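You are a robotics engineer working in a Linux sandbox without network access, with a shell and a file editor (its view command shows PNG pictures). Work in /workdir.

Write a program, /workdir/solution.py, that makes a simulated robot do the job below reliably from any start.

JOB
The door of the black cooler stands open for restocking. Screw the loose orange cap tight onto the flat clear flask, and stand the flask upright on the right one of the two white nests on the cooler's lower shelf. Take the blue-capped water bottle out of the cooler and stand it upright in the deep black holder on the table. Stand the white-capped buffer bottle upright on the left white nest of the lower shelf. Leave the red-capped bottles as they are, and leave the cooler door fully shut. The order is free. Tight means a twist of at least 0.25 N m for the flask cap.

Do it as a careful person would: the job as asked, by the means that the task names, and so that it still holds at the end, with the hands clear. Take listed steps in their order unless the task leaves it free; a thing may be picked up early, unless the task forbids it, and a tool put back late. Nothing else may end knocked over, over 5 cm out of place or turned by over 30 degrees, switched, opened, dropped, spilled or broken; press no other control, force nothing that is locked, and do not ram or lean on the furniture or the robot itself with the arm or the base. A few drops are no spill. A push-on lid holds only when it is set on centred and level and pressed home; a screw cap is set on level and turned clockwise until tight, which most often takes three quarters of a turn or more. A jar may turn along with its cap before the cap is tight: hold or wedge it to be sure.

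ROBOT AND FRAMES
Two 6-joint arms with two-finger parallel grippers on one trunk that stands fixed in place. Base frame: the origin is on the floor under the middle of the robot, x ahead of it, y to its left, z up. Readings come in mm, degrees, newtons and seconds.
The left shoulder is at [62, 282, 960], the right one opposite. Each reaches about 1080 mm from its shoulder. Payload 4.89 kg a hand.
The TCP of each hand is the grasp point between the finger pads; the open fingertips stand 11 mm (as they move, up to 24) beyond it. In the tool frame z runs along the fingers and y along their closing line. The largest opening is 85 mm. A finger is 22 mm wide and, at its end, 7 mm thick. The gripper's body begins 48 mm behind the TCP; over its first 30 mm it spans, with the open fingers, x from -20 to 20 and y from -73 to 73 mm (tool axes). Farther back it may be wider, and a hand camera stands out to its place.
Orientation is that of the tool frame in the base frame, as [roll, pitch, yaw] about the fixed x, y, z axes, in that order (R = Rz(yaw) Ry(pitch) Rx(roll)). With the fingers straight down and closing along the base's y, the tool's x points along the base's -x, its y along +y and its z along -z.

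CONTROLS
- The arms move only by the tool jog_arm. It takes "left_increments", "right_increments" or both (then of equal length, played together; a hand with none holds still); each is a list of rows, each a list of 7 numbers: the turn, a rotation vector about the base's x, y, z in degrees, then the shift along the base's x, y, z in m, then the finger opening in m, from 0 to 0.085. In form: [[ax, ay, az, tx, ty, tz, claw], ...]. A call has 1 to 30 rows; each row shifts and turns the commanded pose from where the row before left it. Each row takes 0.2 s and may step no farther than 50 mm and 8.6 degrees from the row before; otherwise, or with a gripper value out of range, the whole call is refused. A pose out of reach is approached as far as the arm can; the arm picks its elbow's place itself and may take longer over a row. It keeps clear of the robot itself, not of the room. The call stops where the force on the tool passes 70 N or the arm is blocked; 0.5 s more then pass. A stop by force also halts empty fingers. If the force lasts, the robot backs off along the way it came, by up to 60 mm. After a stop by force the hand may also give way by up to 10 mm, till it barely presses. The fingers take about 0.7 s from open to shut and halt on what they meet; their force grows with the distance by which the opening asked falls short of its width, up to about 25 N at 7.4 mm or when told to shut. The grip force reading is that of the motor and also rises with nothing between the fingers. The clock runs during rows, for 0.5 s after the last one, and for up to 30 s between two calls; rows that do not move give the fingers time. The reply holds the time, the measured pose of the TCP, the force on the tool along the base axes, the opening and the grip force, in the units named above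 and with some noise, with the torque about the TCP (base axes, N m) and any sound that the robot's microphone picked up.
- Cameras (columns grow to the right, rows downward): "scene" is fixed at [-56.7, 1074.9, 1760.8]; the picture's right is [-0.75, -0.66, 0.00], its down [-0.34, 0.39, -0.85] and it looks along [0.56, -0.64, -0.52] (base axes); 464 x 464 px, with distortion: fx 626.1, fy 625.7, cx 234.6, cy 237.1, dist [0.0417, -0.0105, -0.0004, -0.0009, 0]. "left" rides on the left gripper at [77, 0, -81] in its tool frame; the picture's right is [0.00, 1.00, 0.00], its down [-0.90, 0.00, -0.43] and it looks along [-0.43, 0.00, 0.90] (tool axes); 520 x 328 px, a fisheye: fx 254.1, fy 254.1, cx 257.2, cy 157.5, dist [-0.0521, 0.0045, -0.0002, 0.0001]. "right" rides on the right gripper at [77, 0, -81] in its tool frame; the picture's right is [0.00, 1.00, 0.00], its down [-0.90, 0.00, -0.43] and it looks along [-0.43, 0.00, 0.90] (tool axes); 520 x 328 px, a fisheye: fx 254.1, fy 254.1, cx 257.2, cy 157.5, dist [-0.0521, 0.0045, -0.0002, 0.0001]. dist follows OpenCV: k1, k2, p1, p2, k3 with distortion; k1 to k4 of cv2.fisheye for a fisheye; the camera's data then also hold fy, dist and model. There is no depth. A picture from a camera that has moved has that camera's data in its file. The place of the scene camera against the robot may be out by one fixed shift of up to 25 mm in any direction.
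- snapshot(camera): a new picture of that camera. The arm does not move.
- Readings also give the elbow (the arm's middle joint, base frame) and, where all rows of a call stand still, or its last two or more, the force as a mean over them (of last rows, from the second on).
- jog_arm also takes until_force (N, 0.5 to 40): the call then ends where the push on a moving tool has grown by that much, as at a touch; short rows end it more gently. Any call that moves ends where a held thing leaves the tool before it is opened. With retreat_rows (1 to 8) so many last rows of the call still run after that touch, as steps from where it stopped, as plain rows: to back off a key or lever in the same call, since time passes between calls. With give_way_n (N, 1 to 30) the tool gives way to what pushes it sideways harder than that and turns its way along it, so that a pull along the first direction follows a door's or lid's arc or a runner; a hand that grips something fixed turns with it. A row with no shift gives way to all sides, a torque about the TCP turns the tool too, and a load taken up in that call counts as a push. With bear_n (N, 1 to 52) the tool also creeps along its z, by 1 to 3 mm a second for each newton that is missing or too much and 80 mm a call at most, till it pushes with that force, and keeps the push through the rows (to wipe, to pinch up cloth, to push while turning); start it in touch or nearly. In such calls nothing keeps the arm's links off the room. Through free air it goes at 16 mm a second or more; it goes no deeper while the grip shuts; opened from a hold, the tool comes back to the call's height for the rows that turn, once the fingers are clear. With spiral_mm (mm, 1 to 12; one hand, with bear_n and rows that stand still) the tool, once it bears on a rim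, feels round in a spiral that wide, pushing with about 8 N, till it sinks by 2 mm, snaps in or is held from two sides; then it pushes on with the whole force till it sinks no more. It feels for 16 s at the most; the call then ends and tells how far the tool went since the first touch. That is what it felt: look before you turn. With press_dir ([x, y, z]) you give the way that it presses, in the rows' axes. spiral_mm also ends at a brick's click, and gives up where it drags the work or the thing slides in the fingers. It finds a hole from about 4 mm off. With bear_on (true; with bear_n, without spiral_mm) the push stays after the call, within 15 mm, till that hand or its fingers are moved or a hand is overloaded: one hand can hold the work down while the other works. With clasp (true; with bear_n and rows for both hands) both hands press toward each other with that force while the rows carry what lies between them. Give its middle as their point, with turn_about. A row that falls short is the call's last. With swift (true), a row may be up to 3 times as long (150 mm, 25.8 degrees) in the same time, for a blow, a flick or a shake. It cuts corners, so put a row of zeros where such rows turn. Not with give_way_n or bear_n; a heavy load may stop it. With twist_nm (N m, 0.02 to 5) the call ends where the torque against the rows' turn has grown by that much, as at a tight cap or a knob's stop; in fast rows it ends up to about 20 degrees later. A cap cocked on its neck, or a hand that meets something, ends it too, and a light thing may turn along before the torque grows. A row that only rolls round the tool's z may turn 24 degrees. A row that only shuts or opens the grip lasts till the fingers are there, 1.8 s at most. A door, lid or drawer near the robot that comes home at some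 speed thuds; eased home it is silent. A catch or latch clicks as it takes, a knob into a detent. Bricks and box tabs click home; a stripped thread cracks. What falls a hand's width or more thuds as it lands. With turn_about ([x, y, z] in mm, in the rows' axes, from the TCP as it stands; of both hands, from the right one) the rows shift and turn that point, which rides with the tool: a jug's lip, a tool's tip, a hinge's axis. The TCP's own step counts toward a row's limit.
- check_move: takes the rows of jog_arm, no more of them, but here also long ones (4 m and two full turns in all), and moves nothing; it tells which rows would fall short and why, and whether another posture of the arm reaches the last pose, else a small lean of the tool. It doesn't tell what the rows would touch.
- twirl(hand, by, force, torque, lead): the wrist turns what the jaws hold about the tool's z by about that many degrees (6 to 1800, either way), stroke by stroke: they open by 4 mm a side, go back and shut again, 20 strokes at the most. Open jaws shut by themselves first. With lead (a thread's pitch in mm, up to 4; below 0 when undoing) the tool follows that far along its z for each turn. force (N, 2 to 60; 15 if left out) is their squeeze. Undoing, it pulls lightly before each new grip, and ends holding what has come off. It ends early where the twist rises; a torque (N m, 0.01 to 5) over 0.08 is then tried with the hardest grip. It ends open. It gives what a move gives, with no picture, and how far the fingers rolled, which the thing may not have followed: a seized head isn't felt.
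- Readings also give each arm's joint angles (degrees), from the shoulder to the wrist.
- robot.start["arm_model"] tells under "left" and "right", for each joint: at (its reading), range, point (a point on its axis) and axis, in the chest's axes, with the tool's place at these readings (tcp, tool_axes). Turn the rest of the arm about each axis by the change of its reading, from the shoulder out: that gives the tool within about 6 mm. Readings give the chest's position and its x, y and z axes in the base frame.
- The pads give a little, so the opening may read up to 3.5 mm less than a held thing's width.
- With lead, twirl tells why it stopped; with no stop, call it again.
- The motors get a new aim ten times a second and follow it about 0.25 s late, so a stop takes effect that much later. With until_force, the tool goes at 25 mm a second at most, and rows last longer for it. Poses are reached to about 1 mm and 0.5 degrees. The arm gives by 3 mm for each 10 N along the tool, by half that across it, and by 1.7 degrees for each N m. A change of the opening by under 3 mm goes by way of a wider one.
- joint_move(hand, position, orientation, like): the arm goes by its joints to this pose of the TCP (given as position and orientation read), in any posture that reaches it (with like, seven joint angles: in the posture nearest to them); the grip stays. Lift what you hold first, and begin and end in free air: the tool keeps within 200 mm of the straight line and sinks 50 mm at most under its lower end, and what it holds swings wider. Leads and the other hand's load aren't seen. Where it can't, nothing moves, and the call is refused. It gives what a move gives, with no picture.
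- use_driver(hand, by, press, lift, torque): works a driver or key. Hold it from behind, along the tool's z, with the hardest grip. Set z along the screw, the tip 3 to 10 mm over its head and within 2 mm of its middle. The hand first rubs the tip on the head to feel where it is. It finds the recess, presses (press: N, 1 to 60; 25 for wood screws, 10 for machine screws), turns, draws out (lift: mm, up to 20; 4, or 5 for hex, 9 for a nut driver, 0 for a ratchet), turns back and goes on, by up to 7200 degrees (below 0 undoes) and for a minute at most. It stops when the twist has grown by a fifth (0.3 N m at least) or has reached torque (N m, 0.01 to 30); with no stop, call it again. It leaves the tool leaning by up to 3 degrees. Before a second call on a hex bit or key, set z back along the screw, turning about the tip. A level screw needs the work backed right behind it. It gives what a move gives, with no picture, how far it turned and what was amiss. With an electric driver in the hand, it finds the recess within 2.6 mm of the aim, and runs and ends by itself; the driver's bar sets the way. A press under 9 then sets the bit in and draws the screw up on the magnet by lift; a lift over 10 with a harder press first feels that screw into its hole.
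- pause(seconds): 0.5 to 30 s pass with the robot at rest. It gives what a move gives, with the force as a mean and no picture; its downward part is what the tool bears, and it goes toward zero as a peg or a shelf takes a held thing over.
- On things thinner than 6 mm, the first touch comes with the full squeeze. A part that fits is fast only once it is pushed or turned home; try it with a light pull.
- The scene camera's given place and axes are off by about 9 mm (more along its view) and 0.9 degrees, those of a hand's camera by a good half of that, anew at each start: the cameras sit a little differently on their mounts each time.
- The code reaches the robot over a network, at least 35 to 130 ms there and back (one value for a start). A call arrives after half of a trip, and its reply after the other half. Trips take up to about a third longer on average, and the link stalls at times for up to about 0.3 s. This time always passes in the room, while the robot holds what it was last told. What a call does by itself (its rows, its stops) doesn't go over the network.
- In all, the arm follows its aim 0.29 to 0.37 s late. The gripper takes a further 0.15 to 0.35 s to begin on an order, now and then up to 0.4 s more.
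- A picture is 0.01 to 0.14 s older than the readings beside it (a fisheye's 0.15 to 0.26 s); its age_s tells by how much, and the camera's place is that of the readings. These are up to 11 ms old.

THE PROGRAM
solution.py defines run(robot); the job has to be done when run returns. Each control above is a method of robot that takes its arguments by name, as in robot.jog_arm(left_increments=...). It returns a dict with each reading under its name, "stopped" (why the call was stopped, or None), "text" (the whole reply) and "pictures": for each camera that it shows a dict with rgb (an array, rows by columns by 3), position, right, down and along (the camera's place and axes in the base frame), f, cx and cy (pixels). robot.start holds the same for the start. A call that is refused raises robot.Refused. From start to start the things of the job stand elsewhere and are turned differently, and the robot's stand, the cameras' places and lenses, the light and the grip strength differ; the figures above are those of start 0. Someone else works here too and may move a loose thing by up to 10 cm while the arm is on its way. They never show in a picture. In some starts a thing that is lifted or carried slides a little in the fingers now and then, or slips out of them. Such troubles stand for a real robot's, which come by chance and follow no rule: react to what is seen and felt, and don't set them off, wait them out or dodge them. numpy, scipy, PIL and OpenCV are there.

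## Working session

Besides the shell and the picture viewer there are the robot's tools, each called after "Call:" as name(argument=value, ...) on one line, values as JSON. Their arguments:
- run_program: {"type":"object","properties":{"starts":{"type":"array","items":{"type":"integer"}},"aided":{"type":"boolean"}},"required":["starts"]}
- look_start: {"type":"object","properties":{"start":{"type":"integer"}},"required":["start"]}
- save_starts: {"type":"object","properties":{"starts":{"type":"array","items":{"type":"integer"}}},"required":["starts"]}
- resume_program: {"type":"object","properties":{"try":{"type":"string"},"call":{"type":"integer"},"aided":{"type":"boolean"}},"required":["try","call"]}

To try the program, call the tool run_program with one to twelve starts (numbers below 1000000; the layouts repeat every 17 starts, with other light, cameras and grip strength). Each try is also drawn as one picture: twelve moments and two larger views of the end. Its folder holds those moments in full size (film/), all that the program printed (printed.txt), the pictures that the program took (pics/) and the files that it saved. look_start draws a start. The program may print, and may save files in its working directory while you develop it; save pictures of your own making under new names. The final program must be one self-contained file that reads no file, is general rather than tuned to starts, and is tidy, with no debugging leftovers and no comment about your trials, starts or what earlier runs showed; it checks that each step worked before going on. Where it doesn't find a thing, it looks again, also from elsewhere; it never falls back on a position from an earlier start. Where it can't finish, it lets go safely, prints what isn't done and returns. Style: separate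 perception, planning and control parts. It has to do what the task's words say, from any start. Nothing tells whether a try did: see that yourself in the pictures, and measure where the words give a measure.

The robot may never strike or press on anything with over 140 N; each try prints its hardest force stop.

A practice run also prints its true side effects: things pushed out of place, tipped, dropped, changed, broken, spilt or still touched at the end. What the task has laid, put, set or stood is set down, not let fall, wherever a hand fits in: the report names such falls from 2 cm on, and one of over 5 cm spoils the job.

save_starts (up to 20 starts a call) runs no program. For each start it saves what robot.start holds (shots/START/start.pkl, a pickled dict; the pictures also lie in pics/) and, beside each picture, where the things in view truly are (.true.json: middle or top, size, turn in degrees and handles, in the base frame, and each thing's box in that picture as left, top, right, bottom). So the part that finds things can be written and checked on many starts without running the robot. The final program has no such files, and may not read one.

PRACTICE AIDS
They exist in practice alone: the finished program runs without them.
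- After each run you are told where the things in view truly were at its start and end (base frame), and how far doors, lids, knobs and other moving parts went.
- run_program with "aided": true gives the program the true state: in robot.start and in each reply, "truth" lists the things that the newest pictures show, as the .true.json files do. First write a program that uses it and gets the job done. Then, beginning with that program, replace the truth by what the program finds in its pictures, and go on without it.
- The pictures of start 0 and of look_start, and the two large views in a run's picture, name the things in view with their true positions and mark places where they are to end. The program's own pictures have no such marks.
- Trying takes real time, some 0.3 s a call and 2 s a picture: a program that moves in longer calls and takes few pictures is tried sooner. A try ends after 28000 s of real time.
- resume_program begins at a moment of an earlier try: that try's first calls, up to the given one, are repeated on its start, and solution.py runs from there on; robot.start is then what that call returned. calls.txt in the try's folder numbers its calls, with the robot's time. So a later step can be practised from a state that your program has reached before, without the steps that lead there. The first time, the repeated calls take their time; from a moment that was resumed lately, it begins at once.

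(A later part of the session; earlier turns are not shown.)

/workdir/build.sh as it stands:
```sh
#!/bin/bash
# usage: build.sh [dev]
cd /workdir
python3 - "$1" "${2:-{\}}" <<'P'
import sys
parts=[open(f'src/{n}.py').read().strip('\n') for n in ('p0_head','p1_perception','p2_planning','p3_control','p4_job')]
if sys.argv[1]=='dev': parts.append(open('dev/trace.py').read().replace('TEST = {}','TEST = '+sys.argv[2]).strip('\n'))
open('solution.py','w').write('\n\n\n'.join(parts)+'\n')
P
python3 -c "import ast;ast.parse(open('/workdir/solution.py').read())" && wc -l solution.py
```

```bash
cd /workdir; sed -n 1,330p src/p1_perception.py
```

```text
# ======================================================================================
# Perception
# ======================================================================================

# Picture channels. An outline is expected to be higher inside than outside in its channel.
LIGHT, WHITE, SLATE, ORANGE, BLUE = range(5)
CLEAR_EDGE = np.array([2.0, 2.0, 4.0, 4.0, 4.0])
CAP_COLOURS = {WHITE: 265.0, ORANGE: 35.0, BLUE: 40.0}  # the least value inside such a cap
EDGE_BLEED = 0.3  # pixels by which blur widens an outline
EDGE_NOISE = 1.2  # pixels by which an outline may miss its edge
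HEIGHT_ERROR = 0.85  # mm; seen from the side, it adds to that

Part = namedtuple("Part", "vertices channel")
Edges = namedtuple("Edges", "points tangents channels")
Freedom = namedtuple("Freedom", "axis pivot spread")
Match = namedtuple("Match", "pose quality")
Load = namedtuple("Load", "thing in_hand width")


def round_part(channel, *rings):
    """A convex solid of revolution from (radius, height) rings."""
    angles = np.linspace(0, 2 * np.pi, 48, endpoint=False)
    return Part(np.array([(r * np.cos(a), r * np.sin(a), z) for r, z in rings for a in angles]),
                channel)


def block_part(channel, *levels, corner=1.0, middle=(0, 0, 0)):
    """A convex solid from (length, width, height) rectangles with rounded corners."""
    angles = np.radians([quarter + a for quarter in (0, 90, 180, 270) for a in (1, 30, 60, 89)])
    around = np.column_stack([np.cos(angles), np.sin(angles)])
    rings = []
    for length, width, z in levels:
        radius = min(corner, width / 2)
        ring = np.sign(around) * (length / 2 - radius, width / 2 - radius) + radius * around
        rings.append(np.column_stack([ring, np.full(len(ring), z)]))
    return Part(np.vstack(rings) + middle, channel)


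# A shape is a tuple of convex parts, origin under its middle; earlier parts hide later ones.
LOOSE_CAP = (round_part(ORANGE, (14.3, 0.3), (14.7, 15.2), (13.4, 17)),)
UPTURNED_CAP = (round_part(ORANGE, (13.4, 0), (14.7, 1.8), (14.3, 16.7)),)
ROLLED_CAP = (Part(Pose((-8.5, 0, 14.6), turn(EY, 90)).outward(LOOSE_CAP[0].vertices), ORANGE),)
COLLAR = (round_part(ORANGE, (14.3, 136.8), (14.4, 138.6)),)
SEATED_TOP = (round_part(ORANGE, (13.9, 136.5), (14.5, 147), (14.4, 160.3), (13.7, 161.8)),)
SCREWED_TOP = (round_part(ORANGE, (13.9, 136.5), (14.5, 144), (14.4, 157.1), (13.7, 158.6)),)
FLASK_BODY = block_part(LIGHT, (81.2, 37.8, 0.7), (81.4, 38.8, 91.6), (25, 10.5, 131), corner=9.0)
BOTTLE_CAP_RINGS = ((20.1, 159.1), (20.2, 177), (19.2, 178.5))
BLUE_TOP = (round_part(BLUE, (19.7, 153.5), *BOTTLE_CAP_RINGS),)
WHITE_TOP = (round_part(WHITE, *BOTTLE_CAP_RINGS),)
BOTTLE_BODY = round_part(LIGHT, (34.2, 0), (36.6, 4), (36.6, 121), (17.5, 152.6))
HOLDER = (block_part(SLATE, (139.2, 97, 1), (140.2, 95.5, 31.4)),)
NESTS = tuple(block_part(LIGHT, (140.8, 97.2, -5.2), (139.2, 98.7, -1.4), middle=nest - LEFT_NEST)
              for nest in (LEFT_NEST, RIGHT_NEST))
DOOR_RAIL = (block_part(SLATE, (520, 42, 820), (520, 42, 872), middle=(310, -13, 0)),)


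def outline(shape, eye, count=40):
    """Points along the silhouettes of a shape as seen from an eye in the shape's frame."""
    found, nearer = [], []
    for part in shape:
        along = unit(part.vertices.mean(0) - eye)
        right = unit(np.cross(along, EX if abs(along[0]) < 0.7 else EY))
        basis = np.column_stack([right, np.cross(along, right), along])

        def flatten(points, basis=basis):
            local = (points - eye) @ basis
            return (1000 * local[:, :2] / np.maximum(local[:, 2:], 1.0)).astype(np.float32)

        flat = flatten(part.vertices)
        order = cv2.convexHull(flat, returnPoints=False)[:, 0]
        ring = part.vertices[np.append(order, order[0])]
        spans = np.linalg.norm(np.diff(flat[np.append(order, order[0])], axis=0), axis=1)
        marks = np.append(0, np.cumsum(spans))
        stops = (np.arange(count) + 0.5) * marks[-1] / count
        side = np.searchsorted(marks, stops) - 1
        steps = ring[side + 1] - ring[side]
        points = ring[side] + steps * ((stops - marks[side]) / spans[side])[:, None]
        shown = np.ones(count, bool)
        for cover, cover_flatten in nearer:
            shown &= [cv2.pointPolygonTest(cover, tuple(map(float, p)), True) < -8
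                      for p in cover_flatten(points)]
        nearer.append((flat[order], flatten))
        found.append((points[shown], unit(steps[shown]), np.full(shown.sum(), part.channel)))
    return Edges(*map(np.concatenate, zip(*found)))


class Mount:
    """The correction from a hand camera's stated place to its true one."""

    def __init__(self):
        self.error = np.zeros(6)

    @property
    def pose(self):
        return Pose(self.error[:3], Rotation.from_rotvec(self.error[3:], degrees=True).as_matrix())


class View:
    """One fisheye picture with the pose of the hand that took it."""

    def __init__(self, picture, hand, opening, mount):
        self.rgb = np.asarray(picture["rgb"], np.float32)
        self.stated = Pose(picture["position"],
                           np.column_stack([picture[key] for key in ("right", "down", "along")]))
        self.focal = np.array([picture["f"], picture["fy"]])
        self.centre = np.array([picture["cx"], picture["cy"]])
        self.distortion = np.array(picture["dist"][:4])
        self.hand, self.opening, self.mount = hand, opening, mount
        self._slopes = {}

    @property
    def camera(self):
        return self.stated @ self.mount.pose

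    def _stretch(self, angle):
        square = angle * angle
        k1, k2, k3, k4 = self.distortion
        return 1 + square * (k1 + square * (k2 + square * (k3 + square * k4)))

    def project(self, points):
        local = self.camera.inward(points)
        radius = np.hypot(local[..., 0], local[..., 1]) + 1e-9
        angle = np.minimum(np.arctan2(radius, local[..., 2]), 1.6)
        scale = angle * self._stretch(angle) / radius
        return local[..., :2] * scale[..., None] * self.focal + self.centre

    @cached_property
    def channels(self):
        light = 60 * np.log(self.rgb.mean(2) + 15)
        blueness = 180 * np.log((self.rgb[..., 2] + 15) / (self.rgb[..., 0] + 15))
        slate = cv2.GaussianBlur(blueness - 0.4 * light, (0, 0), 0.8)
        red, green, blue = np.moveaxis(25 * np.sqrt(self.rgb + 5), -1, 0)
        orange = np.minimum(red - green, np.maximum(3 * (green - blue), 0) + 10)
        colour = 60 * np.log((self.rgb.max(2) + 15) / (self.rgb.min(2) + 15))
        white = light - 4 * np.maximum(colour - 24, 0)
        return np.stack([light, white, slate, orange, blue - red])

    def slopes(self, blur):
        """Channel gradients, as rise per blur width: [channel, row, column, direction]."""
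        if blur not in self._slopes:
            smooth = [cv2.GaussianBlur(c, (0, 0), blur) for c in self.channels]
            self._slopes[blur] = np.stack([np.stack(np.gradient(c)[::-1], -1) for c in smooth]) * max(blur, 1)
        return self._slopes[blur]

    @cached_property
    def lens_area(self):
        rows, columns = np.indices(self.rgb.shape[:2])
        inside = np.hypot(columns - self.centre[0], rows - self.centre[1]) < self.rgb.shape[1] / 2 - 8
        inside[:3], inside[-3:], inside[:, :3], inside[:, -3:] = False, False, False, False
        return inside

    @cached_property
    def free_area(self):
        """The part of the picture that the gripper does not cover."""
        tip, gap = fingertip_reach(self.opening), self.opening / 2
        blocks = [((12, gap - 1, gap + 10, tip + 1), (12, gap - 1, gap + 18, tip - 40)),
                  ((19, gap - 2, gap + 22, tip - 42), (20, 0, 62, -72))]
        solids = [self.hand.outward([(sign * x, side * y, z) for x, inner, outer, z in block
                                     for sign in (-1, 1) for y in (inner, outer)])
                  for side in (-1, 1) for block in blocks]
        return self.lens_area & ~self._covered(solids)

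    def _covered(self, solids):
        mask = np.zeros(self.rgb.shape[:2], np.uint8)
        for corners in solids:
            if self.camera.inward(corners)[:, 2].min() > 0:
                cv2.fillConvexPoly(mask, cv2.convexHull(self.project(corners).astype(np.int32)), 1)
        return cv2.dilate(mask, np.ones((5, 5), np.uint8)).astype(bool)

    def behind(self, covers):
        """The same view without the parts that some (shape, pose) covers hide."""
        view = copy(self)
        view.free_area = self.free_area & ~self._covered(
            [pose.outward(part.vertices) for shape, pose in covers for part in shape])
        return view

    def cells(self, pixels, in_hand=False):
        """Rows and columns of pixels, and which of them can be seen."""
        height, width = self.rgb.shape[:2]
        rows = np.clip(np.rint(pixels[..., 1]), 0, height - 1).astype(int)
        columns = np.clip(np.rint(pixels[..., 0]), 0, width - 1).astype(int)
        return rows, columns, (self.lens_area if in_hand else self.free_area)[rows, columns]

    def trace(self, shape, pose):
        """A shape's outline in the base frame, with its pixels, inward normals and channels."""
        edges = outline(shape, pose.inward(self.camera.position))
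        points = pose.outward(edges.points)
        pixels = self.project(points)
        run = unit(self.project(pose.outward(edges.points + 0.1 * edges.tangents)) - pixels)
        return points, pixels, np.column_stack([-run[:, 1], run[:, 0]]), edges.channels


def edge_offsets(view, shape, pose, reach, in_hand=False):
    """Where the picture's edges lie relative to a shape's outline.

    Returns the outline points, the pixels that each moves along its normal per mm, the
    offsets in pixels and the strengths of the edges (0 to 1, NaN where hidden).
    """
    points, pixels, normals, channels = view.trace(shape, pose)
    steps = np.arange(-reach - 0.5, reach + 0.51, 0.25)
    line = (pixels[:, None] + steps[:, None] * normals[:, None]).astype(np.float32)
    rise = np.zeros(line.shape[:2])
    for channel in np.unique(channels):
        rows = channels == channel
        slope = cv2.remap(view.slopes(0.7)[channel], line[rows, :, 0], line[rows, :, 1], cv2.INTER_CUBIC)
        rise[rows] = (slope * normals[rows, None]).sum(-1) / CLEAR_EDGE[channel]
    before, middle, after = rise[:, :-4], rise[:, 2:-2], rise[:, 4:]
    peaks = np.where((middle >= rise[:, 1:-3]) & (middle >= rise[:, 3:-1]) & (middle > 0), middle, 0)
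    best = (np.sqrt(peaks) * np.exp(-0.5 * (steps[2:-2] / reach) ** 2)).argmax(1)
    pick = np.arange(len(best)), best
    curve = np.minimum(before[pick] - 2 * middle[pick] + after[pick], -1e-6)
    between = np.clip(0.25 * (before[pick] - after[pick]) / curve, -0.25, 0.25)
    offsets = steps[2:-2][best] + between + EDGE_BLEED
    strengths = np.where(view.cells(pixels, in_hand)[2], np.tanh(peaks[pick]) ** 2, np.nan)
    rates = np.column_stack([((view.project(points + 0.1 * e) - pixels) * normals).sum(1) / 0.1
                             for e in np.eye(3)])
    return points, rates, offsets, strengths


def quality(views, shape, pose, in_hand=False):
    """The share of a shape's outline that lies on edges in the pictures."""
    hits, seen, total = 0.0, 0, 0
    for view in views:
        distance = np.linalg.norm(pose.outward(shape[0].vertices.mean(0)) - view.camera.position)
        play = 0.0 if in_hand or is_downward(view.hand) else HEIGHT_ERROR * view.focal[0] / distance
        tolerance = np.hypot(EDGE_NOISE, play)
        _, _, offsets, strengths = edge_offsets(view, shape, pose, tolerance + 0.8, in_hand)
        hits += np.nansum(strengths * np.exp(-0.5 * (offsets / tolerance) ** 2))
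        seen, total = seen + np.isfinite(strengths).sum(), max(total, len(offsets))
    return hits / max(seen, 0.6 * total)


def standing(pose, oblong=False):
    """The ways in which a thing can move on a level surface."""
    shifts = [Freedom(EX, None, 30.0), Freedom(EY, None, 30.0)]
    return shifts + [Freedom(EZ, pose.position, 20.0)] * oblong


def _motion_rates(points, rates, freedoms):
    return np.column_stack([rates @ axis if pivot is None else
                            (rates * np.cross(np.radians(axis), points - pivot)).sum(1)
                            for axis, pivot, _ in freedoms])


def adjust(targets, reaches=(5, 3, 2, 1.5), calibrate=False, in_hand=False):
    """Fits (views, shape, pose, freedoms) targets to their pictures and returns the poses.

    With calibrate, the camera mount is fitted along with them.
    """
    poses = [target[2] for target in targets]
    starts = np.cumsum([6] + [len(target[3]) for target in targets])
    mount = targets[0][0][0].mount
    mount_spread = [6.0] * 3 + [0.7] * 3 if calibrate else [1e-4] * 6
    stiffness = 1 / np.square(mount_spread + [f.spread for target in targets for f in target[3]])
    moved = np.zeros(starts[-1])
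    moved[:6] = mount.error * calibrate
    for reach in reaches:
        blocks = []
        for (views, shape, _, freedoms), pose, start in zip(targets, poses, starts):
            for view in views:
                points, rates, offsets, strengths = edge_offsets(view, shape, pose, reach, in_hand)
                camera = view.camera
                mount_freedoms = [Freedom(axis, pivot, 0) for pivot in (None, camera.position)
                                  for axis in camera.axes.T]
                rows = np.zeros((len(points), starts[-1]))
                rows[:, :6] = -_motion_rates(points, rates, mount_freedoms)
                rows[:, start:start + len(freedoms)] = _motion_rates(points, rates, freedoms)
                blocks.append((rows, offsets, np.nan_to_num(strengths)))
        rows, offsets, strengths = map(np.concatenate, zip(*blocks))
        step = np.zeros(starts[-1])
        for tolerance in (reach, reach / 2, reach / 3):
            weights = strengths / (1 + ((offsets - rows @ step) / tolerance) ** 2) ** 2
            step = np.linalg.solve(rows.T @ (rows * weights[:, None]) + np.diag(stiffness),
                                   rows.T @ (weights * offsets) - stiffness * moved)
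        moved += step
        if calibrate:
            mount.error = moved[:6].copy()
        for index, (target, start) in enumerate(zip(targets, starts)):
            for (axis, pivot, _), amount in zip(target[3], step[start:]):
                pose = poses[index]
                poses[index] = pose.shifted(amount * axis) if pivot is None else pose.turned(axis, amount, pivot)
    return poses


def scan(views, shape, pose, shifts, step, in_hand=False):
    """Scores a shape at a pose moved by each of many shifts, which lie a step apart."""
    hits, seen, total = np.zeros(len(shifts)), np.zeros(len(shifts)), 0
    for view in views:
        points, _, normals, channels = view.trace(shape, pose)
        spacing = step * view.focal[0] / np.linalg.norm(points - view.camera.position, axis=1).min()
        slopes = view.slopes(1.5 if spacing < 4 else 2.5 if spacing < 7 else 4.0)
        rows, columns, shown = view.cells(view.project(points + shifts[:, None]), in_hand)
        rise = (slopes[channels, rows, columns] * normals).sum(-1) / CLEAR_EDGE[channels]
        hits += (np.tanh(np.maximum(rise, 0) / 1.5) * shown).sum(1)
        seen, total = seen + shown.sum(1), total + len(points)
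    return hits / np.maximum(seen, 0.6 * total)


def grid(first, second, radius, step):
    ticks = np.arange(-radius, radius + 0.1, step)
    return np.array([a * first + b * second for a in ticks for b in ticks])


def search(views, shape, guesses, radius=24.0, oblong=False, keep=4):
    """The best match of a standing thing within a radius of any of the guessed poses."""
    shifts = grid(EX, EY, radius, 4.0)
    ranked = []
    for guess in guesses:
        scores = scan(views, shape, guess, shifts, 4.0)
        ranked.append(Match(guess.shifted(shifts[scores.argmax()]), scores.max()))
    matches = []
    for pose, _ in sorted(ranked, key=lambda match: -match.quality)[:keep]:
        pose, = adjust([(views, shape, pose, standing(pose, oblong))])
        matches.append(Match(pose, quality(views, shape, pose)))
    return max(matches, key=lambda match: match.quality)


def search_askew(views, shape, guess, oblong=False):
    """The best match near a guess of a thing that may stand raised and leaning, as on a rim."""
    shifts = standing(guess) + [Freedom(EZ, None, 5.0)]
    pose, = adjust([(views, shape[:1], guess, shifts)], (12, 8, 5, 3, 2))
    top = pose.outward(shape[0].vertices.mean(0))
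    leans = [pose.turned(unit(lean), np.linalg.norm(lean), top) for lean in grid(EX, EY, 10.0, 2.0)]
    pose = max(leans, key=lambda lean: quality(views, shape, lean) - 0.5 * np.hypot(*lean.axes[2, :2]))
    pose, = adjust([(views, shape, pose, shifts + [Freedom(axis, top, 3.0) for axis in np.eye(3)[:2 + oblong]])])
    return Match(pose, quality(views, shape, pose))


def tiles(frame, x_range, y_range, z, yaws=(0,)):
    """Guesses that cover an area of a level surface."""
```

```bash
cd /workdir; sed -n 330,610p src/p1_perception.py; cat dev/trace.py; cat dev/lg.sh; cat dev/ed.py
```

```text
    """Guesses that cover an area of a level surface."""
    return [frame @ upright((x, y, z), yaw) for yaw in yaws
            for x in np.arange(x_range[0] + 24, x_range[1] + 24, 48)
            for y in np.arange(y_range[0] + 24, y_range[1] + 24, 48)]


def share_in_view(view, shape, pose):
    return view.cells(view.trace(shape, pose)[1])[2].mean()


def has_colour(views, cap, pose):
    """Whether the middle of a bottle's or flask's cap shows the right colour."""
    points = pose.outward((cap.vertices + cap.vertices.mean(0)) / 2)
    cells = [view.cells(view.project(points)) for view in views]
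    values = np.concatenate([view.channels[cap.channel, rows[shown], columns[shown]]
                             for view, (rows, columns, shown) in zip(views, cells)])
    return np.sum(values > CAP_COLOURS[cap.channel]) > len(values) / 2


def is_hollow(views, pose):
    """Whether a cap shows its dark inside within a brighter rim."""
    def redness(radius):
        ring = pose.outward(round_part(ORANGE, (radius, CAP_HEIGHT)).vertices)
        return np.median([view.rgb[(*view.cells(view.project(ring))[:2], 0)] for view in views])

    return redness(5.0) < 0.85 * redness(12.5)


class Thing:
    """A loose thing: its coloured top, its body, its solid blocks and its last seen pose."""

    def __init__(self, name, top, body, blocks, grip_width=None, oblong=False):
        self.name, self.top, self.body, self.blocks = name, top, body, blocks
        self.grip_width, self.oblong = grip_width, oblong
        self.pose = None

    @property
    def shape(self):
        return self.top + self.body

    @property
    def stance(self):
        """The upright pose that stands for it at the height of a grip, even if it leans."""
        middle = BOTTLE_HEIGHT / 2 * EZ
        return upright(self.pose.outward(middle) - middle, self.pose.yaw)

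    def lies_like(self, earlier):
        return (self.pose is not None and self.top is earlier.top and self.stance.distance(earlier.stance) < 6
                and abs(wrap(self.pose.yaw - earlier.pose.yaw, 180)) * self.oblong < 5)


class Scene:
    """What is known of the room; kept up to date from the left hand's pictures."""

    def __init__(self):
        bottle = [(74, 74, 140, 37), (42, 42, BOTTLE_HEIGHT, 21)]
        self.cap = Thing("orange cap", LOOSE_CAP, (), [(29, 29, CAP_HEIGHT, 14.5)], 28.3)
        self.flask = Thing("flask", COLLAR, (FLASK_BODY,),
                           [(82, 39, 105, 9), (52, 29, 125, 9), (29, 29, 160, 14.5)], 38.7, oblong=True)
        self.water = Thing("water bottle", BLUE_TOP, (BOTTLE_BODY,), bottle, 72.5)
        self.buffer = Thing("buffer bottle", WHITE_TOP, (BOTTLE_BODY,), bottle, 72.5)
        self.holder = Thing("black holder", (), HOLDER, [(140, 98, 42, 1)], oblong=True)
        self.goods = [self.flask, self.water, self.buffer]
        self.things = [self.cap, *self.goods, self.holder]
        self.bench = None
        self.door_angle = None

    def in_cooler(self, position):
        x, y, _ = self.bench.inward(position)
        return x > 690 and y < 210

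    def seat(self, thing):
        """Where a thing is to stand in the end."""
        if thing is self.water:
            return self.holder.pose.shifted(HOLDER_FLOOR * EZ)
        return self.bench @ Pose(RIGHT_NEST if thing is self.flask else LEFT_NEST)

    def is_seated(self, thing):
        return thing.pose is not None and thing.pose.distance(self.seat(thing)) < 13

    def find_bench(self, views):
        """Finds the furniture from the two nests of the lower shelf."""
        guesses = tiles(Pose((0, 0, 0)), (680, 920), (-120, 170), NEST_Z, (0, -5, 5))
        pose, match = search(views, NESTS, guesses, oblong=True)
        if match > 0.45:
            self.bench = pose @ Pose(-LEFT_NEST)
        return match > 0.45

    def door(self, angle):
        """The door's frame: x runs from the hinge to the free edge, y points outward."""
        return self.bench @ upright(DOOR_HINGE, 90 + angle)

    def find_door(self, views):
        angles = np.arange(0.0, 121.0)
        scores = [scan(views, DOOR_RAIL, self.door(a), np.zeros((1, 3)), 8.0)[0] for a in angles]
        if max(scores) > 0.22:
            self.door_angle = angles[np.argmax(scores)]
        return max(scores) > 0.22

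    def calibrate(self, cooler_views, table_views):
        """Finds the things on the table and fits the camera mount to all that was seen."""
        cap = search(table_views, LOOSE_CAP, self.table_tiles()).pose
        adjust([(table_views, LOOSE_CAP, cap, standing(cap))], (16, 12, 8, 5, 3, 2), calibrate=True)
        things = [thing for thing in (self.cap, self.flask, self.buffer, self.holder)
                  if self.find(thing, table_views, self.table_tiles())]
        if len(things) < 3:
            table_views[0].mount.error = np.zeros(6)
            return False
        nests = search(cooler_views, NESTS, [self.bench @ Pose(LEFT_NEST)], oblong=True).pose
        targets = [(table_views, t.shape, t.pose, standing(t.pose, t.oblong)) for t in things]
        *poses, nests = adjust(targets + [(cooler_views, NESTS, nests, standing(nests, True))],
                               (4, 3, 2, 1.5, 1.5), calibrate=True)
        for thing, pose in zip(things, poses):
            thing.pose = pose
        self.bench = nests @ Pose(-LEFT_NEST)
        return True

    def table_tiles(self):
        return tiles(self.bench, (600, 1030), (240, 720), TABLE_Z)

    def cooler_tiles(self):
        return [guess for z in (NEST_Z, SHELF_Z) for guess in tiles(self.bench, (735, 925), (-220, 120), z)]

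    def _uncovered(self, thing, view):
        """A view without the parts where other things stand before a thing."""
        if thing.pose is None:
            return view
        eye = view.camera.position[:2]
        reach = np.inf if thing is self.holder else np.linalg.norm(thing.pose.position[:2] - eye)
        return view.behind([(other.shape, other.pose) for other in self.things
                            if other not in (thing, self.holder) and other.pose is not None
                            and np.linalg.norm(other.pose.position[:2] - eye) < reach])

    def find(self, thing, views, guesses, radius=24.0):
        """Looks for a thing near the guessed poses and notes where it stands."""
        if thing is self.holder:
            return self._find_holder([self._uncovered(thing, view) for view in views], guesses, radius)
        if thing is self.cap:
            return self._find_cap(views, guesses, radius)
        return self._find_vessel(thing, views, guesses, radius)

    def _find_vessel(self, thing, views, guesses, radius):
        """Goes by the top first; where that is in doubt, the whole shape decides."""
        near, capped = len(guesses) == 1, thing.top is not COLLAR
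        match = search(views, thing.shape if thing is self.buffer else thing.top, guesses, radius)
        if thing.oblong and match.quality >= 0.6:
            turned = [upright(match.pose.position, yaw) for yaw in range(0, 180, 6)]
            as_guessed = search(views, thing.shape, [match.pose], 0.0, oblong=True)
            match = search(views, thing.shape, turned, 0.0, oblong=True)
            if near and as_guessed.quality > max(match.quality - 0.12, 0.6):
                match = as_guessed
        if capped and match.quality < 0.85:
            match = Match(match.pose, quality(views, thing.shape, match.pose))
            askew = search_askew(views, thing.shape, guesses[0] if near else match.pose, thing.oblong)
            if askew.quality > max(match.quality + 0.15, 0.7):
                match = askew
        if match.quality < 0.6 or (capped and not has_colour(views, thing.top[0], match.pose)):
            return False
        thing.pose = match.pose
        return True

    def _find_cap(self, views, guesses, radius):
        """Also notes how the cap lies: upright, upturned or rolled on its side."""
        if self.flask.pose is not None:
            views = [view.behind([(COLLAR, self.flask.pose)]) for view in views]
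        match = search(views, LOOSE_CAP, guesses, radius)
        top = UPTURNED_CAP if is_hollow(views, match.pose) else LOOSE_CAP
        if match.quality < 0.85:
            turned = [upright(guess.position, yaw) for guess in guesses for yaw in range(0, 180, 30)]
            rolled = search(views, ROLLED_CAP, turned, radius, oblong=True)
            if rolled.quality > match.quality + 0.08:
                top, match = ROLLED_CAP, rolled
        if match.quality >= 0.6:
            self.cap.top, self.cap.oblong, self.cap.pose = top, top is ROLLED_CAP, match.pose
        return match.quality >= 0.6

    def _find_holder(self, views, guesses, radius):
        yaw = (self.holder.pose or self.bench).yaw
        near = len(guesses) == 1
        for turns in ([0],) if near else ([0], range(-80, 91, 10)):
            turned = [upright(guess.position, yaw + angle) for guess in guesses for angle in turns]
            match = search(views, HOLDER, turned, radius, oblong=True)
            if match.quality >= (0.4 if near else 0.52):
                self.holder.pose = match.pose
                return True
        return False

    def confirm(self, thing, view):
        """Whether a thing still stands where it was last seen; refines its pose if so."""
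        return thing.pose is not None and self.find(thing, [view], [thing.pose], 8.0)

    def _faces_cooler(self, view):
        ahead = view.hand.outward((0, 0, 260))
        return self.in_cooler(ahead) and ahead[2] > SHELF_Z - 80

    def track(self, thing, view):
        """Finds a thing at its last place or anywhere on the surfaces that the view faces."""
        guesses = self.cooler_tiles() if self._faces_cooler(view) else self.table_tiles()
        if thing is self.water and self.holder.pose is not None:
            guesses.append(self.seat(thing))
        return self.confirm(thing, view) or self.find(thing, [view], guesses)

    def should_show(self, thing, view):
        view = self._uncovered(thing, view)
        return all(share_in_view(view, shape, thing.pose) > share
                   for shape, share in ((thing.shape, 0.7), (thing.top, 0.85)) if shape)

    def watch(self, view, besides=None):
        """Follows the bystanders that should be in a picture; tells whether one was moved."""
        moved = False
        for thing in self.things:
            last = thing.pose
            if thing is besides or last is None or self.in_cooler(last.position) != self._faces_cooler(view):
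                continue
            if not self.should_show(thing, view):
                continue
            if not self.confirm(thing, view):
                self.find(thing, [view], tiles(last, (-120, 120), (-120, 120), 0))
            if thing.pose.distance(last) > 3 + 0.035 * last.distance(view.camera):
                moved = True
            else:
                thing.pose = last
        return moved


def measure_in_hand(view, load):
    """The load as its coloured top shows it: the same unless it has slid, None if it is not seen.

    A thing slides along its axis; held from the side, it also swivels between the finger pads.
    """
    hand, top = view.hand, load.thing.top
    expected, middle = hand @ load.in_hand, top[0].vertices.mean(0)
    closing, along = hand.axes[:, 1], expected.axes[:, 2]
    across = unit(np.cross(closing, along))
    from_side = abs(along @ hand.axes[:, 2]) < 0.7
    shifts = np.vstack([grid(along, across * from_side, 12.0, 2.0) + aside * closing for aside in (-1.5, 0, 1.5)])
    freedoms = [Freedom(along, None, 10.0), Freedom(closing, None, 1.0), Freedom(across, None, 6.0)]
    room = max((expected.outward(middle) - hand.position) @ along + 30, 20)

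    def with_top_moved(shift):
        swivel = np.degrees(np.arctan2(shift @ across, middle[2] - BALANCE_HEIGHT)) if from_side else 0.0
        return expected.turned(closing, swivel, expected.outward(middle)).shifted(shift)

    def top_shift(pose):
        return pose.outward(middle) - expected.outward(middle)

    matches = []
    for slide in np.arange(0, room, 14):
        for sway in (0, -16, 16, -32, 32)[:5 if from_side else 1]:
            pose = with_top_moved(sway * across - slide * along)
            pose = pose.shifted(shifts[scan([view], top, pose, shifts, 2.0, in_hand=True).argmax()])
            for reaches in ((8, 5, 3), (4, 3, 2, 1.5)):
                pose, = adjust([([view], top, with_top_moved(top_shift(pose)), freedoms[:2 + from_side])],
                               reaches, in_hand=True)
            matches.append(Match(pose, quality([view], top, pose, in_hand=True)))
        if max(match.quality for match in matches) > 0.8:
            break
    pose, match = max(matches, key=lambda match: match.quality)
    slide = hand.axes.T @ top_shift(pose)
    if match < (0.55 if from_side else 0.45):
        return None
    if np.hypot(slide[0], slide[2]) < (5.5 if from_side else 3.0):
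        return load
    return load._replace(in_hand=(hand.inverse() @ pose).shifted(-slide[1] * EY))


def measure_hanging(view, load):
    """The flask that hangs by its cap, as its body shows it; None if that is not seen."""
    pose, body = view.hand @ load.in_hand, load.thing.body
    axis, pivot = pose.axes[:, 2], pose.outward((0, 0, FLASK_HEIGHT))
    turned = [pose.turned(axis, angle, pivot) for angle in range(-90, 90, 3)]
    pose = max(turned, key=lambda guess: scan([view], body, guess, np.zeros((1, 3)), 4.0)[0])
    freedoms = [Freedom(axis, pivot, 20.0), Freedom(view.hand.axes[:, 1], pivot, 1.0),
                Freedom(view.hand.axes[:, 0], pivot, 1.0)]
    pose, = adjust([([view], body, pose, freedoms)], (8, 5, 3, 2, 1.5))
    return load._replace(in_hand=view.hand.inverse() @ pose) if quality([view], body, pose) > 0.45 else None


# ---------------- development trace (not part of the final program) ----------------
import os, pickle, sys, time, traceback
TEST = {}
np.set_printoptions(precision=1, suppress=True, linewidth=200)
NAMES = {"orange cap": "flask cap", "flask": "culture flask", "water bottle": "sterile water bottle",
         "buffer bottle": "buffer bottle", "black holder": "deep plate holder seat"}
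DEV = dict(n=0, truth={}, seen={}, views=[], job=None, log=None, t=0)
def log(*a):
    DEV["log"].write(f"[{DEV['n']} {DEV['t']:.0f}s] " + " ".join(str(x) for x in a) + "\n"); DEV["log"].flush()
def say(*a):
    log(*a); print(f"[{DEV['n']}]", *a)
def true_pose(name):
    t = DEV["truth"].get(NAMES[name])
    if not t: return None
    if "top" in t: return upright(np.array(t["top"]) - [0, 0, 6], t["yaw"] + 90)
    return upright((*t["centre"][:2], t["foot_top_z"][0]), t["yaw"])
_call = Link.call
def call(self, control, **k):
    DEV["n"] += 1
    try: r = _call(self, control, **k)
    except Unfinished as e: say("REFUSED", e); raise
    DEV["t"] = r.get("t", DEV["t"])
    job = DEV["job"]
    who = [f.name for f in traceback.extract_stack() if f.name in vars(Job)][-1:]
    h = "right" if "right_increments" in k else "left"
    log(control, *who, {a: b for a, b in k.items() if "increments" not in a and a not in ("like", "position", "orientation")}, h[0], r.get(h + "_position"), "w", r.get(h + "_width"),
        "F", r.get(h + "_ft_force"), "T", r.get(h + "_ft_torque"), "q6", r.get(h + "_joint angles", [0])[-1], (r["stopped"] or "")[:90], *[l for l in r["text"].split("\n") if l.startswith("heard")])
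    if r["stopped"] and "asked" not in r["stopped"]: say("STOP", *who, r["stopped"][:110])
    if "heard" in r["text"] and "thud" in r["text"]: say("THUD", *who)
    if control == "snapshot": DEV["picture"] = r["pictures"][k["camera"]]
    hand = job.left.pose
    DEV["truth"] = {t["name"]: t for t in r.get("truth") or []}
    for name, tn in NAMES.items():
        t = DEV["truth"].get(tn)
        if not t: continue
        c = np.array(t.get("centre") or t.get("top")); rel = hand.inward(c); tilt = t.get("tilt", 0)
        if name in DEV["seen"]:
            c0, rel0, tilt0 = DEV["seen"][name]
            if np.abs(c - c0).max() > 3:
                if np.linalg.norm(rel) < 110 and job.left.asked_opening == 0:
                    if np.abs(rel - rel0).max() > 3.5 and np.linalg.norm(rel0) < 110: say("SLID", *who, name, np.round(rel0), "->", np.round(rel), "tilt", tilt0, "->", tilt, "z", c[2])
                elif not (name == "orange cap" and job.scene.flask.top is not COLLAR):
                    say("MOVED", *who, name, c0, "->", c, "yaw", t["yaw"], "tilt", tilt, "hand", np.round(hand.position))
        DEV["seen"][name] = (c, rel, tilt)
    return r
Link.call = call
_view = Arm.look
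def view(self):
    v = _view(self); picture = DEV["picture"]
    DEV["views"].append(dict(n=DEV["n"], hand=self.hand, tcp=v.hand.position, R=v.hand.axes, w=v.opening, mount=self.mount.error.copy(), truth=list(DEV["truth"].values()),
        load=self.load and (self.load.thing.name, self.load.in_hand.position, self.load.in_hand.axes), **{a: b for a, b in picture.items() if a != "rgb"}))
    return v
Arm.look = view
_search = search
def search(*a, **k):
    m = _search(*a, **k); DEV["q"] = round(float(m.quality), 2); return m
_find = Scene.find
def find(self, thing, views, guesses, *a):
    ok = _find(self, thing, views, guesses, *a); p = true_pose(thing.name)
    e = None if not ok or p is None else np.append(thing.pose.position - p.position, wrap(thing.pose.yaw - p.yaw, 180) * thing.oblong)
    if ok and thing is self.cap and (thing.top is not LOOSE_CAP or DEV["truth"].get("flask cap", {}).get("tilt", 0) > 5):
        t = DEV["truth"].get("flask cap", {}); e = None
        say("CAP", "rolled" if thing.top is ROLLED_CAP else "upturned" if thing.top is UPTURNED_CAP else "upright", thing.pose.position, "%.0f" % thing.pose.yaw, DEV["q"], "true", t.get("centre"), t.get("yaw"), t.get("tilt"))
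    log("   find", thing.name, ok, "q", DEV["q"], "guesses", len(guesses), "err", e)
    if e is not None and np.abs(e).max() > 6: say("BADFIND", thing.name, e, DEV["q"])
    return ok
Scene.find = find
def wrap_measure(f, tag):
    def g(v, load):
        r = f(v, load); p = true_pose(load.thing.name)
        if r is None: say(tag, "None", load.thing.name)
        else:
            w = v.hand @ r.in_hand; t = DEV["truth"].get(NAMES[load.thing.name])
            half = {"flask": 78, "orange cap": 8.5}.get(load.thing.name, 88)
            (say if r is not load and tag == "in_hand" else log)("   ", tag, load.thing.name, "change", r.in_hand.position - load.in_hand.position, "tilt %.1f" % (w.pitch + 90),
                *(["err", w.outward((0, 0, half)) - t["centre"], "true tilt", t["tilt"], "yaw err %.1f" % wrap(w.yaw - p.yaw, 180)] if p else []))
        return r
    return g
measure_in_hand = wrap_measure(measure_in_hand, "in_hand"); measure_hanging = wrap_measure(measure_hanging, "hanging")
_hook = Job._hook_cap
def hook(self, *a):
    ok = _hook(self, *a)
    (log if ok else say)("hook", ok, a[2], "z %.1f" % ((self.left.pose @ self.left.load.in_hand).position[2] - 956)); return ok
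Job._hook_cap = hook
_init = Job.__init__
def init(self, robot):
    _init(self, robot); DEV["job"] = self
Job.__init__ = init
if TEST:
    import random
    _swing = Arm.swing
    def swing(self, *t, **k):
        job = DEV["job"]
        if self.load and self.load.thing is job.scene.cap and DEV.setdefault("drops", 0) < TEST.get("drops", 0) and traceback.extract_stack()[-2].name == "_seat_cap":
            DEV["drops"] += 1; share = random.uniform(0.05, 0.8); here = self.pose
            mid = Pose(here.position + share * (t[0].position - here.position), here.axes)
            self.load = None; rows = min(max(int(mid.distance(here) / TEST["step"]), 1), 20); d = (t[0].position - here.position); d = d / np.linalg.norm(d) * TEST["step"] / 1000
            self.link.call("jog_arm", left_increments=[[0, 0, TEST.get("spin", 3), *map(float, d), 0.0]] * max(rows - 2, 1) + [[0, 0, TEST.get("spin", 3), *map(float, d), 0.045]] * 3 + [[0] * 6 + [0.045]] * 6)
            self.asked_opening = 0; raise Slipped("TEST drop")
        return _swing(self, *t, **k)
    Arm.swing = swing
    if TEST.get("force_move"):
        _should = Planner.flask_should_move
        def should(self):
            if DEV.get("forced"): return _should(self)
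            DEV["forced"] = 1; return True
        Planner.flask_should_move = should
        _choose = Planner.choose
        def choose(self, what, options, *checks):
            if what == "take the flask by its neck":
                want = DEV.setdefault("want", (random.choice(TEST["force_move"]), random.random() < 0.5))
                yaw = self.scene.flask.pose.axes[:, 0]
                options = [Option(o.plan, o.penalty + 3 * abs(90 - o.plan.pitch - want[0]) + 60 * (want[1] != (abs(o.plan.axes[:, 1] @ yaw) > .5)) - 20 * o.plan.axes[0, 2]) for o in options]
                g = _choose(self, what, options, *checks); say("NECK", want, "pitch %.0f" % g.pitch, "long" if abs(g.axes[:, 1] @ yaw) > .5 else "thin"); return g
            if what == "move the flask": options = [Option(o.plan, abs(np.linalg.norm(o.plan) - 90) / 10 + o.penalty / 5) for o in options]
            return _choose(self, what, options, *checks)
        Planner.choose = choose
    if TEST.get("force_reloc"):
        _next = Planner.direct_carry
        def nxt(self, things):
            if DEV.get("reloc"): return _next(self, things)
            DEV["reloc"] = 1; thing = random.choice(things)
            c = self.choose("x", [Option(Carry(thing, s, things), p) for s, p in self._free_spots()], partial(self.room_ahead, Planner.plan_carrying))
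            say("RELOC", thing.name, c.spot.position); return c
        Planner.direct_carry = nxt
    if TEST.get("corrupt"):
        _take = Job._take
        def spoil(sc, things):
            thing = random.choice([t for t in things if t.pose is not None]); pl = Planner(sc)
            for _ in range(50):
                d = random.uniform(30, 100) * turn(EZ, random.uniform(0, 360))[:, 0]; new = thing.pose.shifted(d)
                x, y, z = sc.bench.inward(new.position)
                with supposing(thing, None):
                    ok = (750 < x < 900 and -150 < y < 60) if z > 900 else (640 < x < 900 and 310 < y < 680 and pl._room_at(new) > (-25 if thing is sc.cap else 30 if thing is sc.holder else -5))
                if ok: say("CORRUPT", thing.name, d); thing.pose = new; return
        def take(self, thing, *a, **k):
            sc = self.scene
            if random.random() < TEST["corrupt"]:
                spoil(sc, [thing] * 3 + [t for t in sc.things if t is sc.cap or (t is sc.holder and not sc.is_seated(sc.water)) or (t is not sc.holder and not sc.is_seated(t))])
            return _take(self, thing, *a, **k)
        Job._take = take
    if TEST.get("slipout"):
        def let_go(arm, aim, before, tag):
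            here = arm.pose; d = unit(aim.position - here.position)
            _move(arm, here.shifted(d * before), step=12)
            say("TEST slipout", tag, arm.load.thing.name, "%.0f" % before); w = (arm.load.width + 8) / 1000; arm.load = None
            arm.link.call("jog_arm", left_increments=[[0, 0, 0, *map(float, d * 0.004), w]] * 5 + [[0] * 6 + [w]] * 4)
            arm.asked_opening = 0; raise Slipped("TEST slipout")
        def due(arm, tag):
            key = (arm.load.thing.name, tag)
            if key in DEV: return False
            DEV[key] = 1; return random.random() < TEST["slipout"]
        _move, _touch = Arm.move, Arm.touch
        def move(self, *poses, **k):
            if self.load and self.flipped and traceback.extract_stack()[-2].name == "_lift":
                gap = poses[-1].position - self.pose.position; cooler = DEV["job"].scene.in_cooler(self.pose.position)
                if abs(gap[2]) < 10 and cooler and due(self, "out"): let_go(self, poses[-1], random.uniform(0, 40), "out")
                if 40 < gap[2] < 70 and due(self, "lift"): let_go(self, poses[-1], random.uniform(0, 25), "lift")
            return _move(self, *poses, **k)
        def touch(self, *poses, **k):
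            if self.load and self.flipped and traceback.extract_stack()[-2].name == "_lower":
                if DEV["job"].scene.in_cooler(poses[-1].position) and due(self, "in"): let_go(self, poses[-1], self.pose.distance(poses[-1]) - random.uniform(25, 60), "in")
            return _touch(self, *poses, **k)
        Arm.move, Arm.touch = move, touch
    ATTEMPTS = TEST.get("attempts", ATTEMPTS)
    if TEST.get("short"):
        def stop(self): raise SystemError
        Job._lift_by_cap = stop
_run = run
def run(robot):
    DEV["log"] = open("log.txt", "w"); t0 = time.process_time()
    try: _run(robot)
    except SystemError: print("SHORT OK")
    finally:
        pickle.dump(DEV["views"], open("views.pkl", "wb"))
        print("calls", DEV["n"], "t", DEV["t"], "cpu %.0f" % (time.process_time() - t0))
#!/bin/bash
# lg.sh run from to
awk -v a=$2 -v b=$3 '{n=substr($1,2)+0} n>=a && n<=b' /workdir/runs/$1*/log.txt | grep -v snapshot | sed 's/jog_arm //; s/stopped in row [0-9]* (.* hand): //; s/the force on the tool changed by as much[^h]*\(h[^e][^h]*\)*/TOUCH /; s/ {} / /; s/ q6 [-0-9.]*//' | cut -c1-190
def sub(f,a,b,n=1):
    f='/workdir/'+f;s=open(f).read(); assert s.count(a)>=1,(f,a); assert n==0 or s.count(a)==n,(f,a,s.count(a)); open(f,'w').write(s.replace(a,b))
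def between(f,a,b,new):
    f='/workdir/'+f;s=open(f).read(); i=s.index(a); j=s.index(b,i) if b else len(s); open(f,'w').write(s[:i]+new+s[j:])
P0,P1,P2,P3,P4='src/p0_head.py','src/p1_perception.py','src/p2_planning.py','src/p3_control.py','src/p4_job.py'
```

```bash
cd /workdir; cp -r src src_046; ./build.sh dev
```

```text
2101 solution.py
```

Call:
run_program(starts=[106,108,26,43], aided=true)

```text
start 106: the program ran to its end; ended at 433 s after 195 calls; force stops 0; side effects: none; picture: runs/047_start106/film.png
truly, at the start (base frame, mm): culture flask middle [909.0, 485.0, 878.0], turned 3.0 degrees; lower right cooler nest top [850.0, -85.0, 1015.0], turned -90.0 degrees; sterile water bottle middle [850.0, 50.0, 1103.0], turned -90.0 degrees; deep plate holder seat top [740.0, 386.0, 806.0], turned -90.0 degrees; buffer bottle middle [826.0, 648.0, 888.0], turned -179.0 degrees; cooler door middle [458.0, -156.0, 1289.0], turned to 65.0 degrees (shut 0.0, open 120.0)
truly, at the end (base frame, mm): culture flask middle [849.0, -86.0, 1093.0], turned 167.0 degrees; lower right cooler nest top [850.0, -85.0, 1015.0], turned -90.0 degrees; sterile water bottle middle [744.0, 387.0, 894.0], turned -81.0 degrees; deep plate holder seat top [740.0, 386.0, 806.0], turned -90.0 degrees; buffer bottle middle [849.0, 49.0, 1103.0], turned 152.0 degrees; lower left cooler nest top [850.0, 50.0, 1015.0], turned -90.0 degrees; cooler door middle [729.0, 0.0, 1289.0], turned to -0.0 degrees (shut 0.0, open 120.0); bottle cap middle [744.0, 387.0, 975.0], turned -81.0 degrees; bottle cap middle [849.0, 49.0, 1184.0], turned 152.0 degrees; bottle cap middle [950.0, 195.0, 1170.0], turned -86.0 degrees; medium bottle middle [950.0,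 195.0, 1409.0], turned -95.0 degrees; deep plate holder middle [740.0, 386.0, 821.0], turned -90.0 degrees
truly, parts that move: cooler door turns from 0 (shut) to 120 (open) degrees: 65 at the start, -0 to 65 on the way, -0 at the end
The cap is tight: it resists with 0.47 N m.
[171] SLID _lower buffer bottle [-10.   0.   6.] -> [-14.   0.   5.] tilt 0 -> 0 z 1128.0
The job is done.
calls 195 t 433.3 cpu 25

start 108: the program ran to its end; ended at 490 s after 235 calls; force stops 0; side effects: none; picture: runs/047_start108/film.png
truly, at the start (base frame, mm): culture flask middle [865.0, 456.0, 878.0], turned -152.0 degrees; lower right cooler nest top [800.0, -85.0, 1015.0], turned -90.0 degrees; sterile water bottle middle [802.0, 32.0, 1103.0], turned -10.0 degrees; deep plate holder seat top [690.0, 413.0, 806.0], turned -90.0 degrees; buffer bottle middle [646.0, 661.0, 888.0], turned -40.0 degrees; lower left cooler nest top [800.0, 50.0, 1015.0], turned -90.0 degrees; cooler door middle [408.0, -156.0, 1289.0], turned to 65.0 degrees (shut 0.0, open 120.0); bottle cap middle [646.0, 661.0, 969.0], turned -40.0 degrees
truly, at the end (base frame, mm): culture flask middle [801.0, -84.0, 1093.0], turned 171.0 degrees; lower right cooler nest top [800.0, -85.0, 1015.0], turned -90.0 degrees; sterile water bottle middle [691.0, 413.0, 894.0], turned 1.0 degrees; deep plate holder seat top [690.0, 413.0, 806.0], turned -90.0 degrees; buffer bottle middle [800.0, 52.0, 1103.0], turned -50.0 degrees; lower left cooler nest top [800.0, 50.0, 1015.0], turned -90.0 degrees; cooler door middle [679.0, 0.0, 1289.0], turned to -0.0 degrees (shut 0.0, open 120.0); bottle cap middle [691.0, 413.0, 975.0], turned 1.0 degrees; bottle cap middle [800.0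, 52.0, 1184.0], turned -50.0 degrees; deep plate holder middle [690.0, 413.0, 821.0], turned -90.0 degrees; bottle cap middle [900.0, 195.0, 1170.0], turned -86.0 degrees; medium bottle middle [900.0, 195.0, 1409.0], turned -95.0 degrees
truly, parts that move: cooler door turns from 0 (shut) to 120 (open) degrees: 65 at the start, -0 to 65 on the way, -0 at the end
The cap is tight: it resists with 0.45 N m.
[130]     in_hand water bottle change [-30.5  -0.    3. ] tilt 1.0 err [ 1.   1.7 -0.5] true tilt 2 yaw err -2.2
[133] MOVED _release water bottle [ 801.   32. 1104.] -> [ 800.   28. 1103.] yaw -10.0 tilt 0 hand [ 800.   33. 1143.]
Mishap: the water bottle slid too far in the fingers.
[155]     in_hand water bottle change [-31.1  -0.    0.4] tilt 1.1 err [-1.2  0.1 -0.1] true tilt 0 yaw err -1.1
Mishap: the water bottle slid too far in the fingers.
The job is done.
calls 235 t 490.3 cpu 26

start 26: the program ran to its end; ended at 643 s after 336 calls; force stops 0; side effects: none; picture: runs/047_start26/film.png
truly, at the start (base frame, mm): culture flask middle [900.0, 346.0, 878.0], turned -90.0 degrees; lower right cooler nest top [850.0, -135.0, 1015.0], turned -90.0 degrees; sterile water bottle middle [866.0, -1.0, 1103.0], turned -23.0 degrees; deep plate holder seat top [740.0, 386.0, 806.0], turned -90.0 degrees; buffer bottle middle [769.0, 606.0, 888.0], turned 78.0 degrees; lower left cooler nest top [850.0, 0.0, 1015.0], turned -90.0 degrees; cooler door middle [458.0, -206.0, 1289.0], turned to 65.0 degrees (shut 0.0, open 120.0)
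truly, at the end (base frame, mm): culture flask middle [844.0, -133.0, 1093.0], turned 168.0 degrees; lower right cooler nest top [850.0, -135.0, 1015.0], turned -90.0 degrees; sterile water bottle middle [740.0, 386.0, 894.0], turned -22.0 degrees; deep plate holder seat top [740.0, 386.0, 806.0], turned -90.0 degrees; buffer bottle middle [847.0, 2.0, 1103.0], turned 69.0 degrees; lower left cooler nest top [850.0, 0.0, 1015.0], turned -90.0 degrees; cooler door middle [729.0, -50.0, 1289.0], turned to -0.0 degrees (shut 0.0, open 120.0); bottle cap middle [740.0, 386.0, 975.0], turned -22.0 degrees; bottle cap middle [847.0, 2.0, 1184.0], turned 69.0 degrees; deep plate holder middle [740.0, 386.0, 821.0], turned -90.0 degrees; bottle cap middle [950.0, 145.0, 1170.0], turned -86.0 degrees; medium bottle middle [950.0, 145.0, 1409.0], turned -95.0 degrees
truly, parts that move: cooler door turns from 0 (shut) to 120 (open) degrees: 65 at the start, -0 to 65 on the way, -0 at the end
[23]     in_hand orange cap change [ 0.  -0.   3.3] tilt 0.0 err [-2.8 -0.2 -3. ] true tilt 0 yaw err 89.6
[42]     in_hand flask change [0.  0.  3.8] tilt 0.3 err [-0.3  0.2 -3.8] true tilt 0 yaw err 21.8
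The cap is tight: it resists with 0.47 N m.
[97] BADFIND flask [ 6.4  2.8 -2.7  0.4] 0.82
[99] BADFIND flask [ 6.9  2.6 -2.7 -0.5] 0.76
Mishap: the water bottle could not be taken hold of.
[154] BADFIND water bottle [6.3 1.2 0.  0. ] 0.95
Mishap: the water bottle could not be taken hold of.
[164] BADFIND buffer bottle [ 6.9  2.3 -3.8 -0. ] 0.81
Mishap: the water bottle could not be taken hold of.
[189] BADFIND buffer bottle [ 6.5  3.  -3.8 -0. ] 0.83
Mishap: the water bottle could not be taken hold of.
[209] BADFIND buffer bottle [ 6.3  2.3 -3.8 -0. ] 0.82
[241] BADFIND buffer bottle [ 7.9  1.7 -3.8 -0. ] 0.69
[243] BADFIND buffer bottle [ 7.5  1.6 -3.8 -0. ] 0.71
[248] BADFIND buffer bottle [18.9  1.3 -0.5 -0. ] 0.62
[250] BADFIND buffer bottle [18.9  1.7 -0.5 -0. ] 0.63
[252] BADFIND buffer bottle [ 6.3  1.4 -0.5 -0. ] 0.79
[255] BADFIND buffer bottle [19.   1.5 -0.5 -0. ] 0.61
Mishap: the buffer bottle could not be taken hold of.
[267] BADFIND buffer bottle [18.9  1.6 -0.5 -0. ] 0.6
[272] BADFIND buffer bottle [18.9  1.3 -0.5 -0. ] 0.62
[274] BADFIND buffer bottle [18.8  1.4 -0.5 -0. ] 0.67
[280] BADFIND buffer bottle [18.7  1.3 -0.5 -0. ] 0.67
[282] BADFIND buffer bottle [18.6  1.5 -0.5 -0. ] 0.63
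[284] BADFIND buffer bottle [ 6.   1.5 -0.5 -0. ] 0.79
Mishap: the buffer bottle could not be taken hold of.
[308] SLID _lower buffer bottle [-9. -0.  3.] -> [-15.  -0.   3.] tilt 0 -> 3 z 1126.0
[309]     in_hand buffer bottle change [-5.4 -0.   2.5] tilt 2.0 err [ 2.6 -0.6  0.6] true tilt 3 yaw err -75.9
The job is done.
calls 336 t 642.7 cpu 55

start 43: the program ran to its end; ended at 525 s after 235 calls; force stops 0; side effects: none; picture: runs/047_start43/film.png
truly, at the start (base frame, mm): culture flask middle [900.0, 346.0, 878.0], turned -90.0 degrees; lower right cooler nest top [850.0, -135.0, 1015.0], turned -90.0 degrees; sterile water bottle middle [866.0, -1.0, 1103.0], turned -23.0 degrees; deep plate holder seat top [740.0, 386.0, 806.0], turned -90.0 degrees; buffer bottle middle [769.0, 606.0, 888.0], turned 78.0 degrees; lower left cooler nest top [850.0, 0.0, 1015.0], turned -90.0 degrees; cooler door middle [458.0, -206.0, 1289.0], turned to 65.0 degrees (shut 0.0, open 120.0)
truly, at the end (base frame, mm): culture flask middle [850.0, -133.0, 1093.0], turned 168.0 degrees; lower right cooler nest top [850.0, -135.0, 1015.0], turned -90.0 degrees; sterile water bottle middle [741.0, 384.0, 894.0], turned -19.0 degrees; deep plate holder seat top [739.0, 384.0, 806.0], turned -90.0 degrees; buffer bottle middle [851.0, 0.0, 1103.0], turned 72.0 degrees; lower left cooler nest top [850.0, 0.0, 1015.0], turned -90.0 degrees; cooler door middle [729.0, -50.0, 1289.0], turned to -0.0 degrees (shut 0.0, open 120.0); bottle cap middle [741.0, 384.0, 975.0], turned -19.0 degrees; bottle cap middle [851.0, 0.0, 1184.0], turned 72.0 degrees; deep plate holder middle [739.0, 384.0, 821.0], turned -90.0 degrees; bottle cap middle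 [950.0, 145.0, 1170.0], turned -86.0 degrees; medium bottle middle [950.0, 145.0, 1409.0], turned -95.0 degrees
truly, parts that move: cooler door turns from 0 (shut) to 120 (open) degrees: 65 at the start, -0 to 65 on the way, -0 at the end
[25] STOP _seat_cap stopped in row 12 (left hand): the held thing left the tool; the commanded pose is now the measured one
[25] THUD _seat_cap
[25] MOVED _seat_cap orange cap [ 899.  499. 1014.] -> [888. 402. 808.] yaw 28.0 tilt 180 hand [ 904.  391. 1031.]
Mishap: the orange cap slipped in the fingers.
[36] CAP upturned [887.5 401.2 800. ] -0 0.96 true [888.0, 402.0, 808.0] 28.0 180
[39] CAP upturned [888.6 401.5 800. ] -0 0.9 true [888.0, 402.0, 808.0] 28.0 180
[41] CAP upturned [888.4 401.7 800. ] -0 0.99 true [888.0, 402.0, 808.0] 28.0 180
[59] MOVED _right_cap orange cap [778. 490. 815.] -> [775. 485. 814.] yaw -90.0 tilt 90 hand [761. 490. 829.]
[61] SLID _right_cap orange cap [-4.  6. 22.] -> [-5. -0. 22.] tilt 90 -> 93 z 815.0
[64] MOVED _release orange cap [781. 489. 812.] -> [780. 489. 808.] yaw -81.0 tilt 0 hand [771. 489. 832.]
The cap is tight: it resists with 0.46 N m.
[163] SLID _travel orange cap [78. -0. -9.] -> [ 74.  -0. -10.] tilt 0 -> 0 z 1194.0
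[163] SLID _travel flask [ 6. -0.  3.] -> [ 2. -0.  3.] tilt 0 -> 0 z 1121.0
The job is done.
calls 235 t 524.8 cpu 30
```

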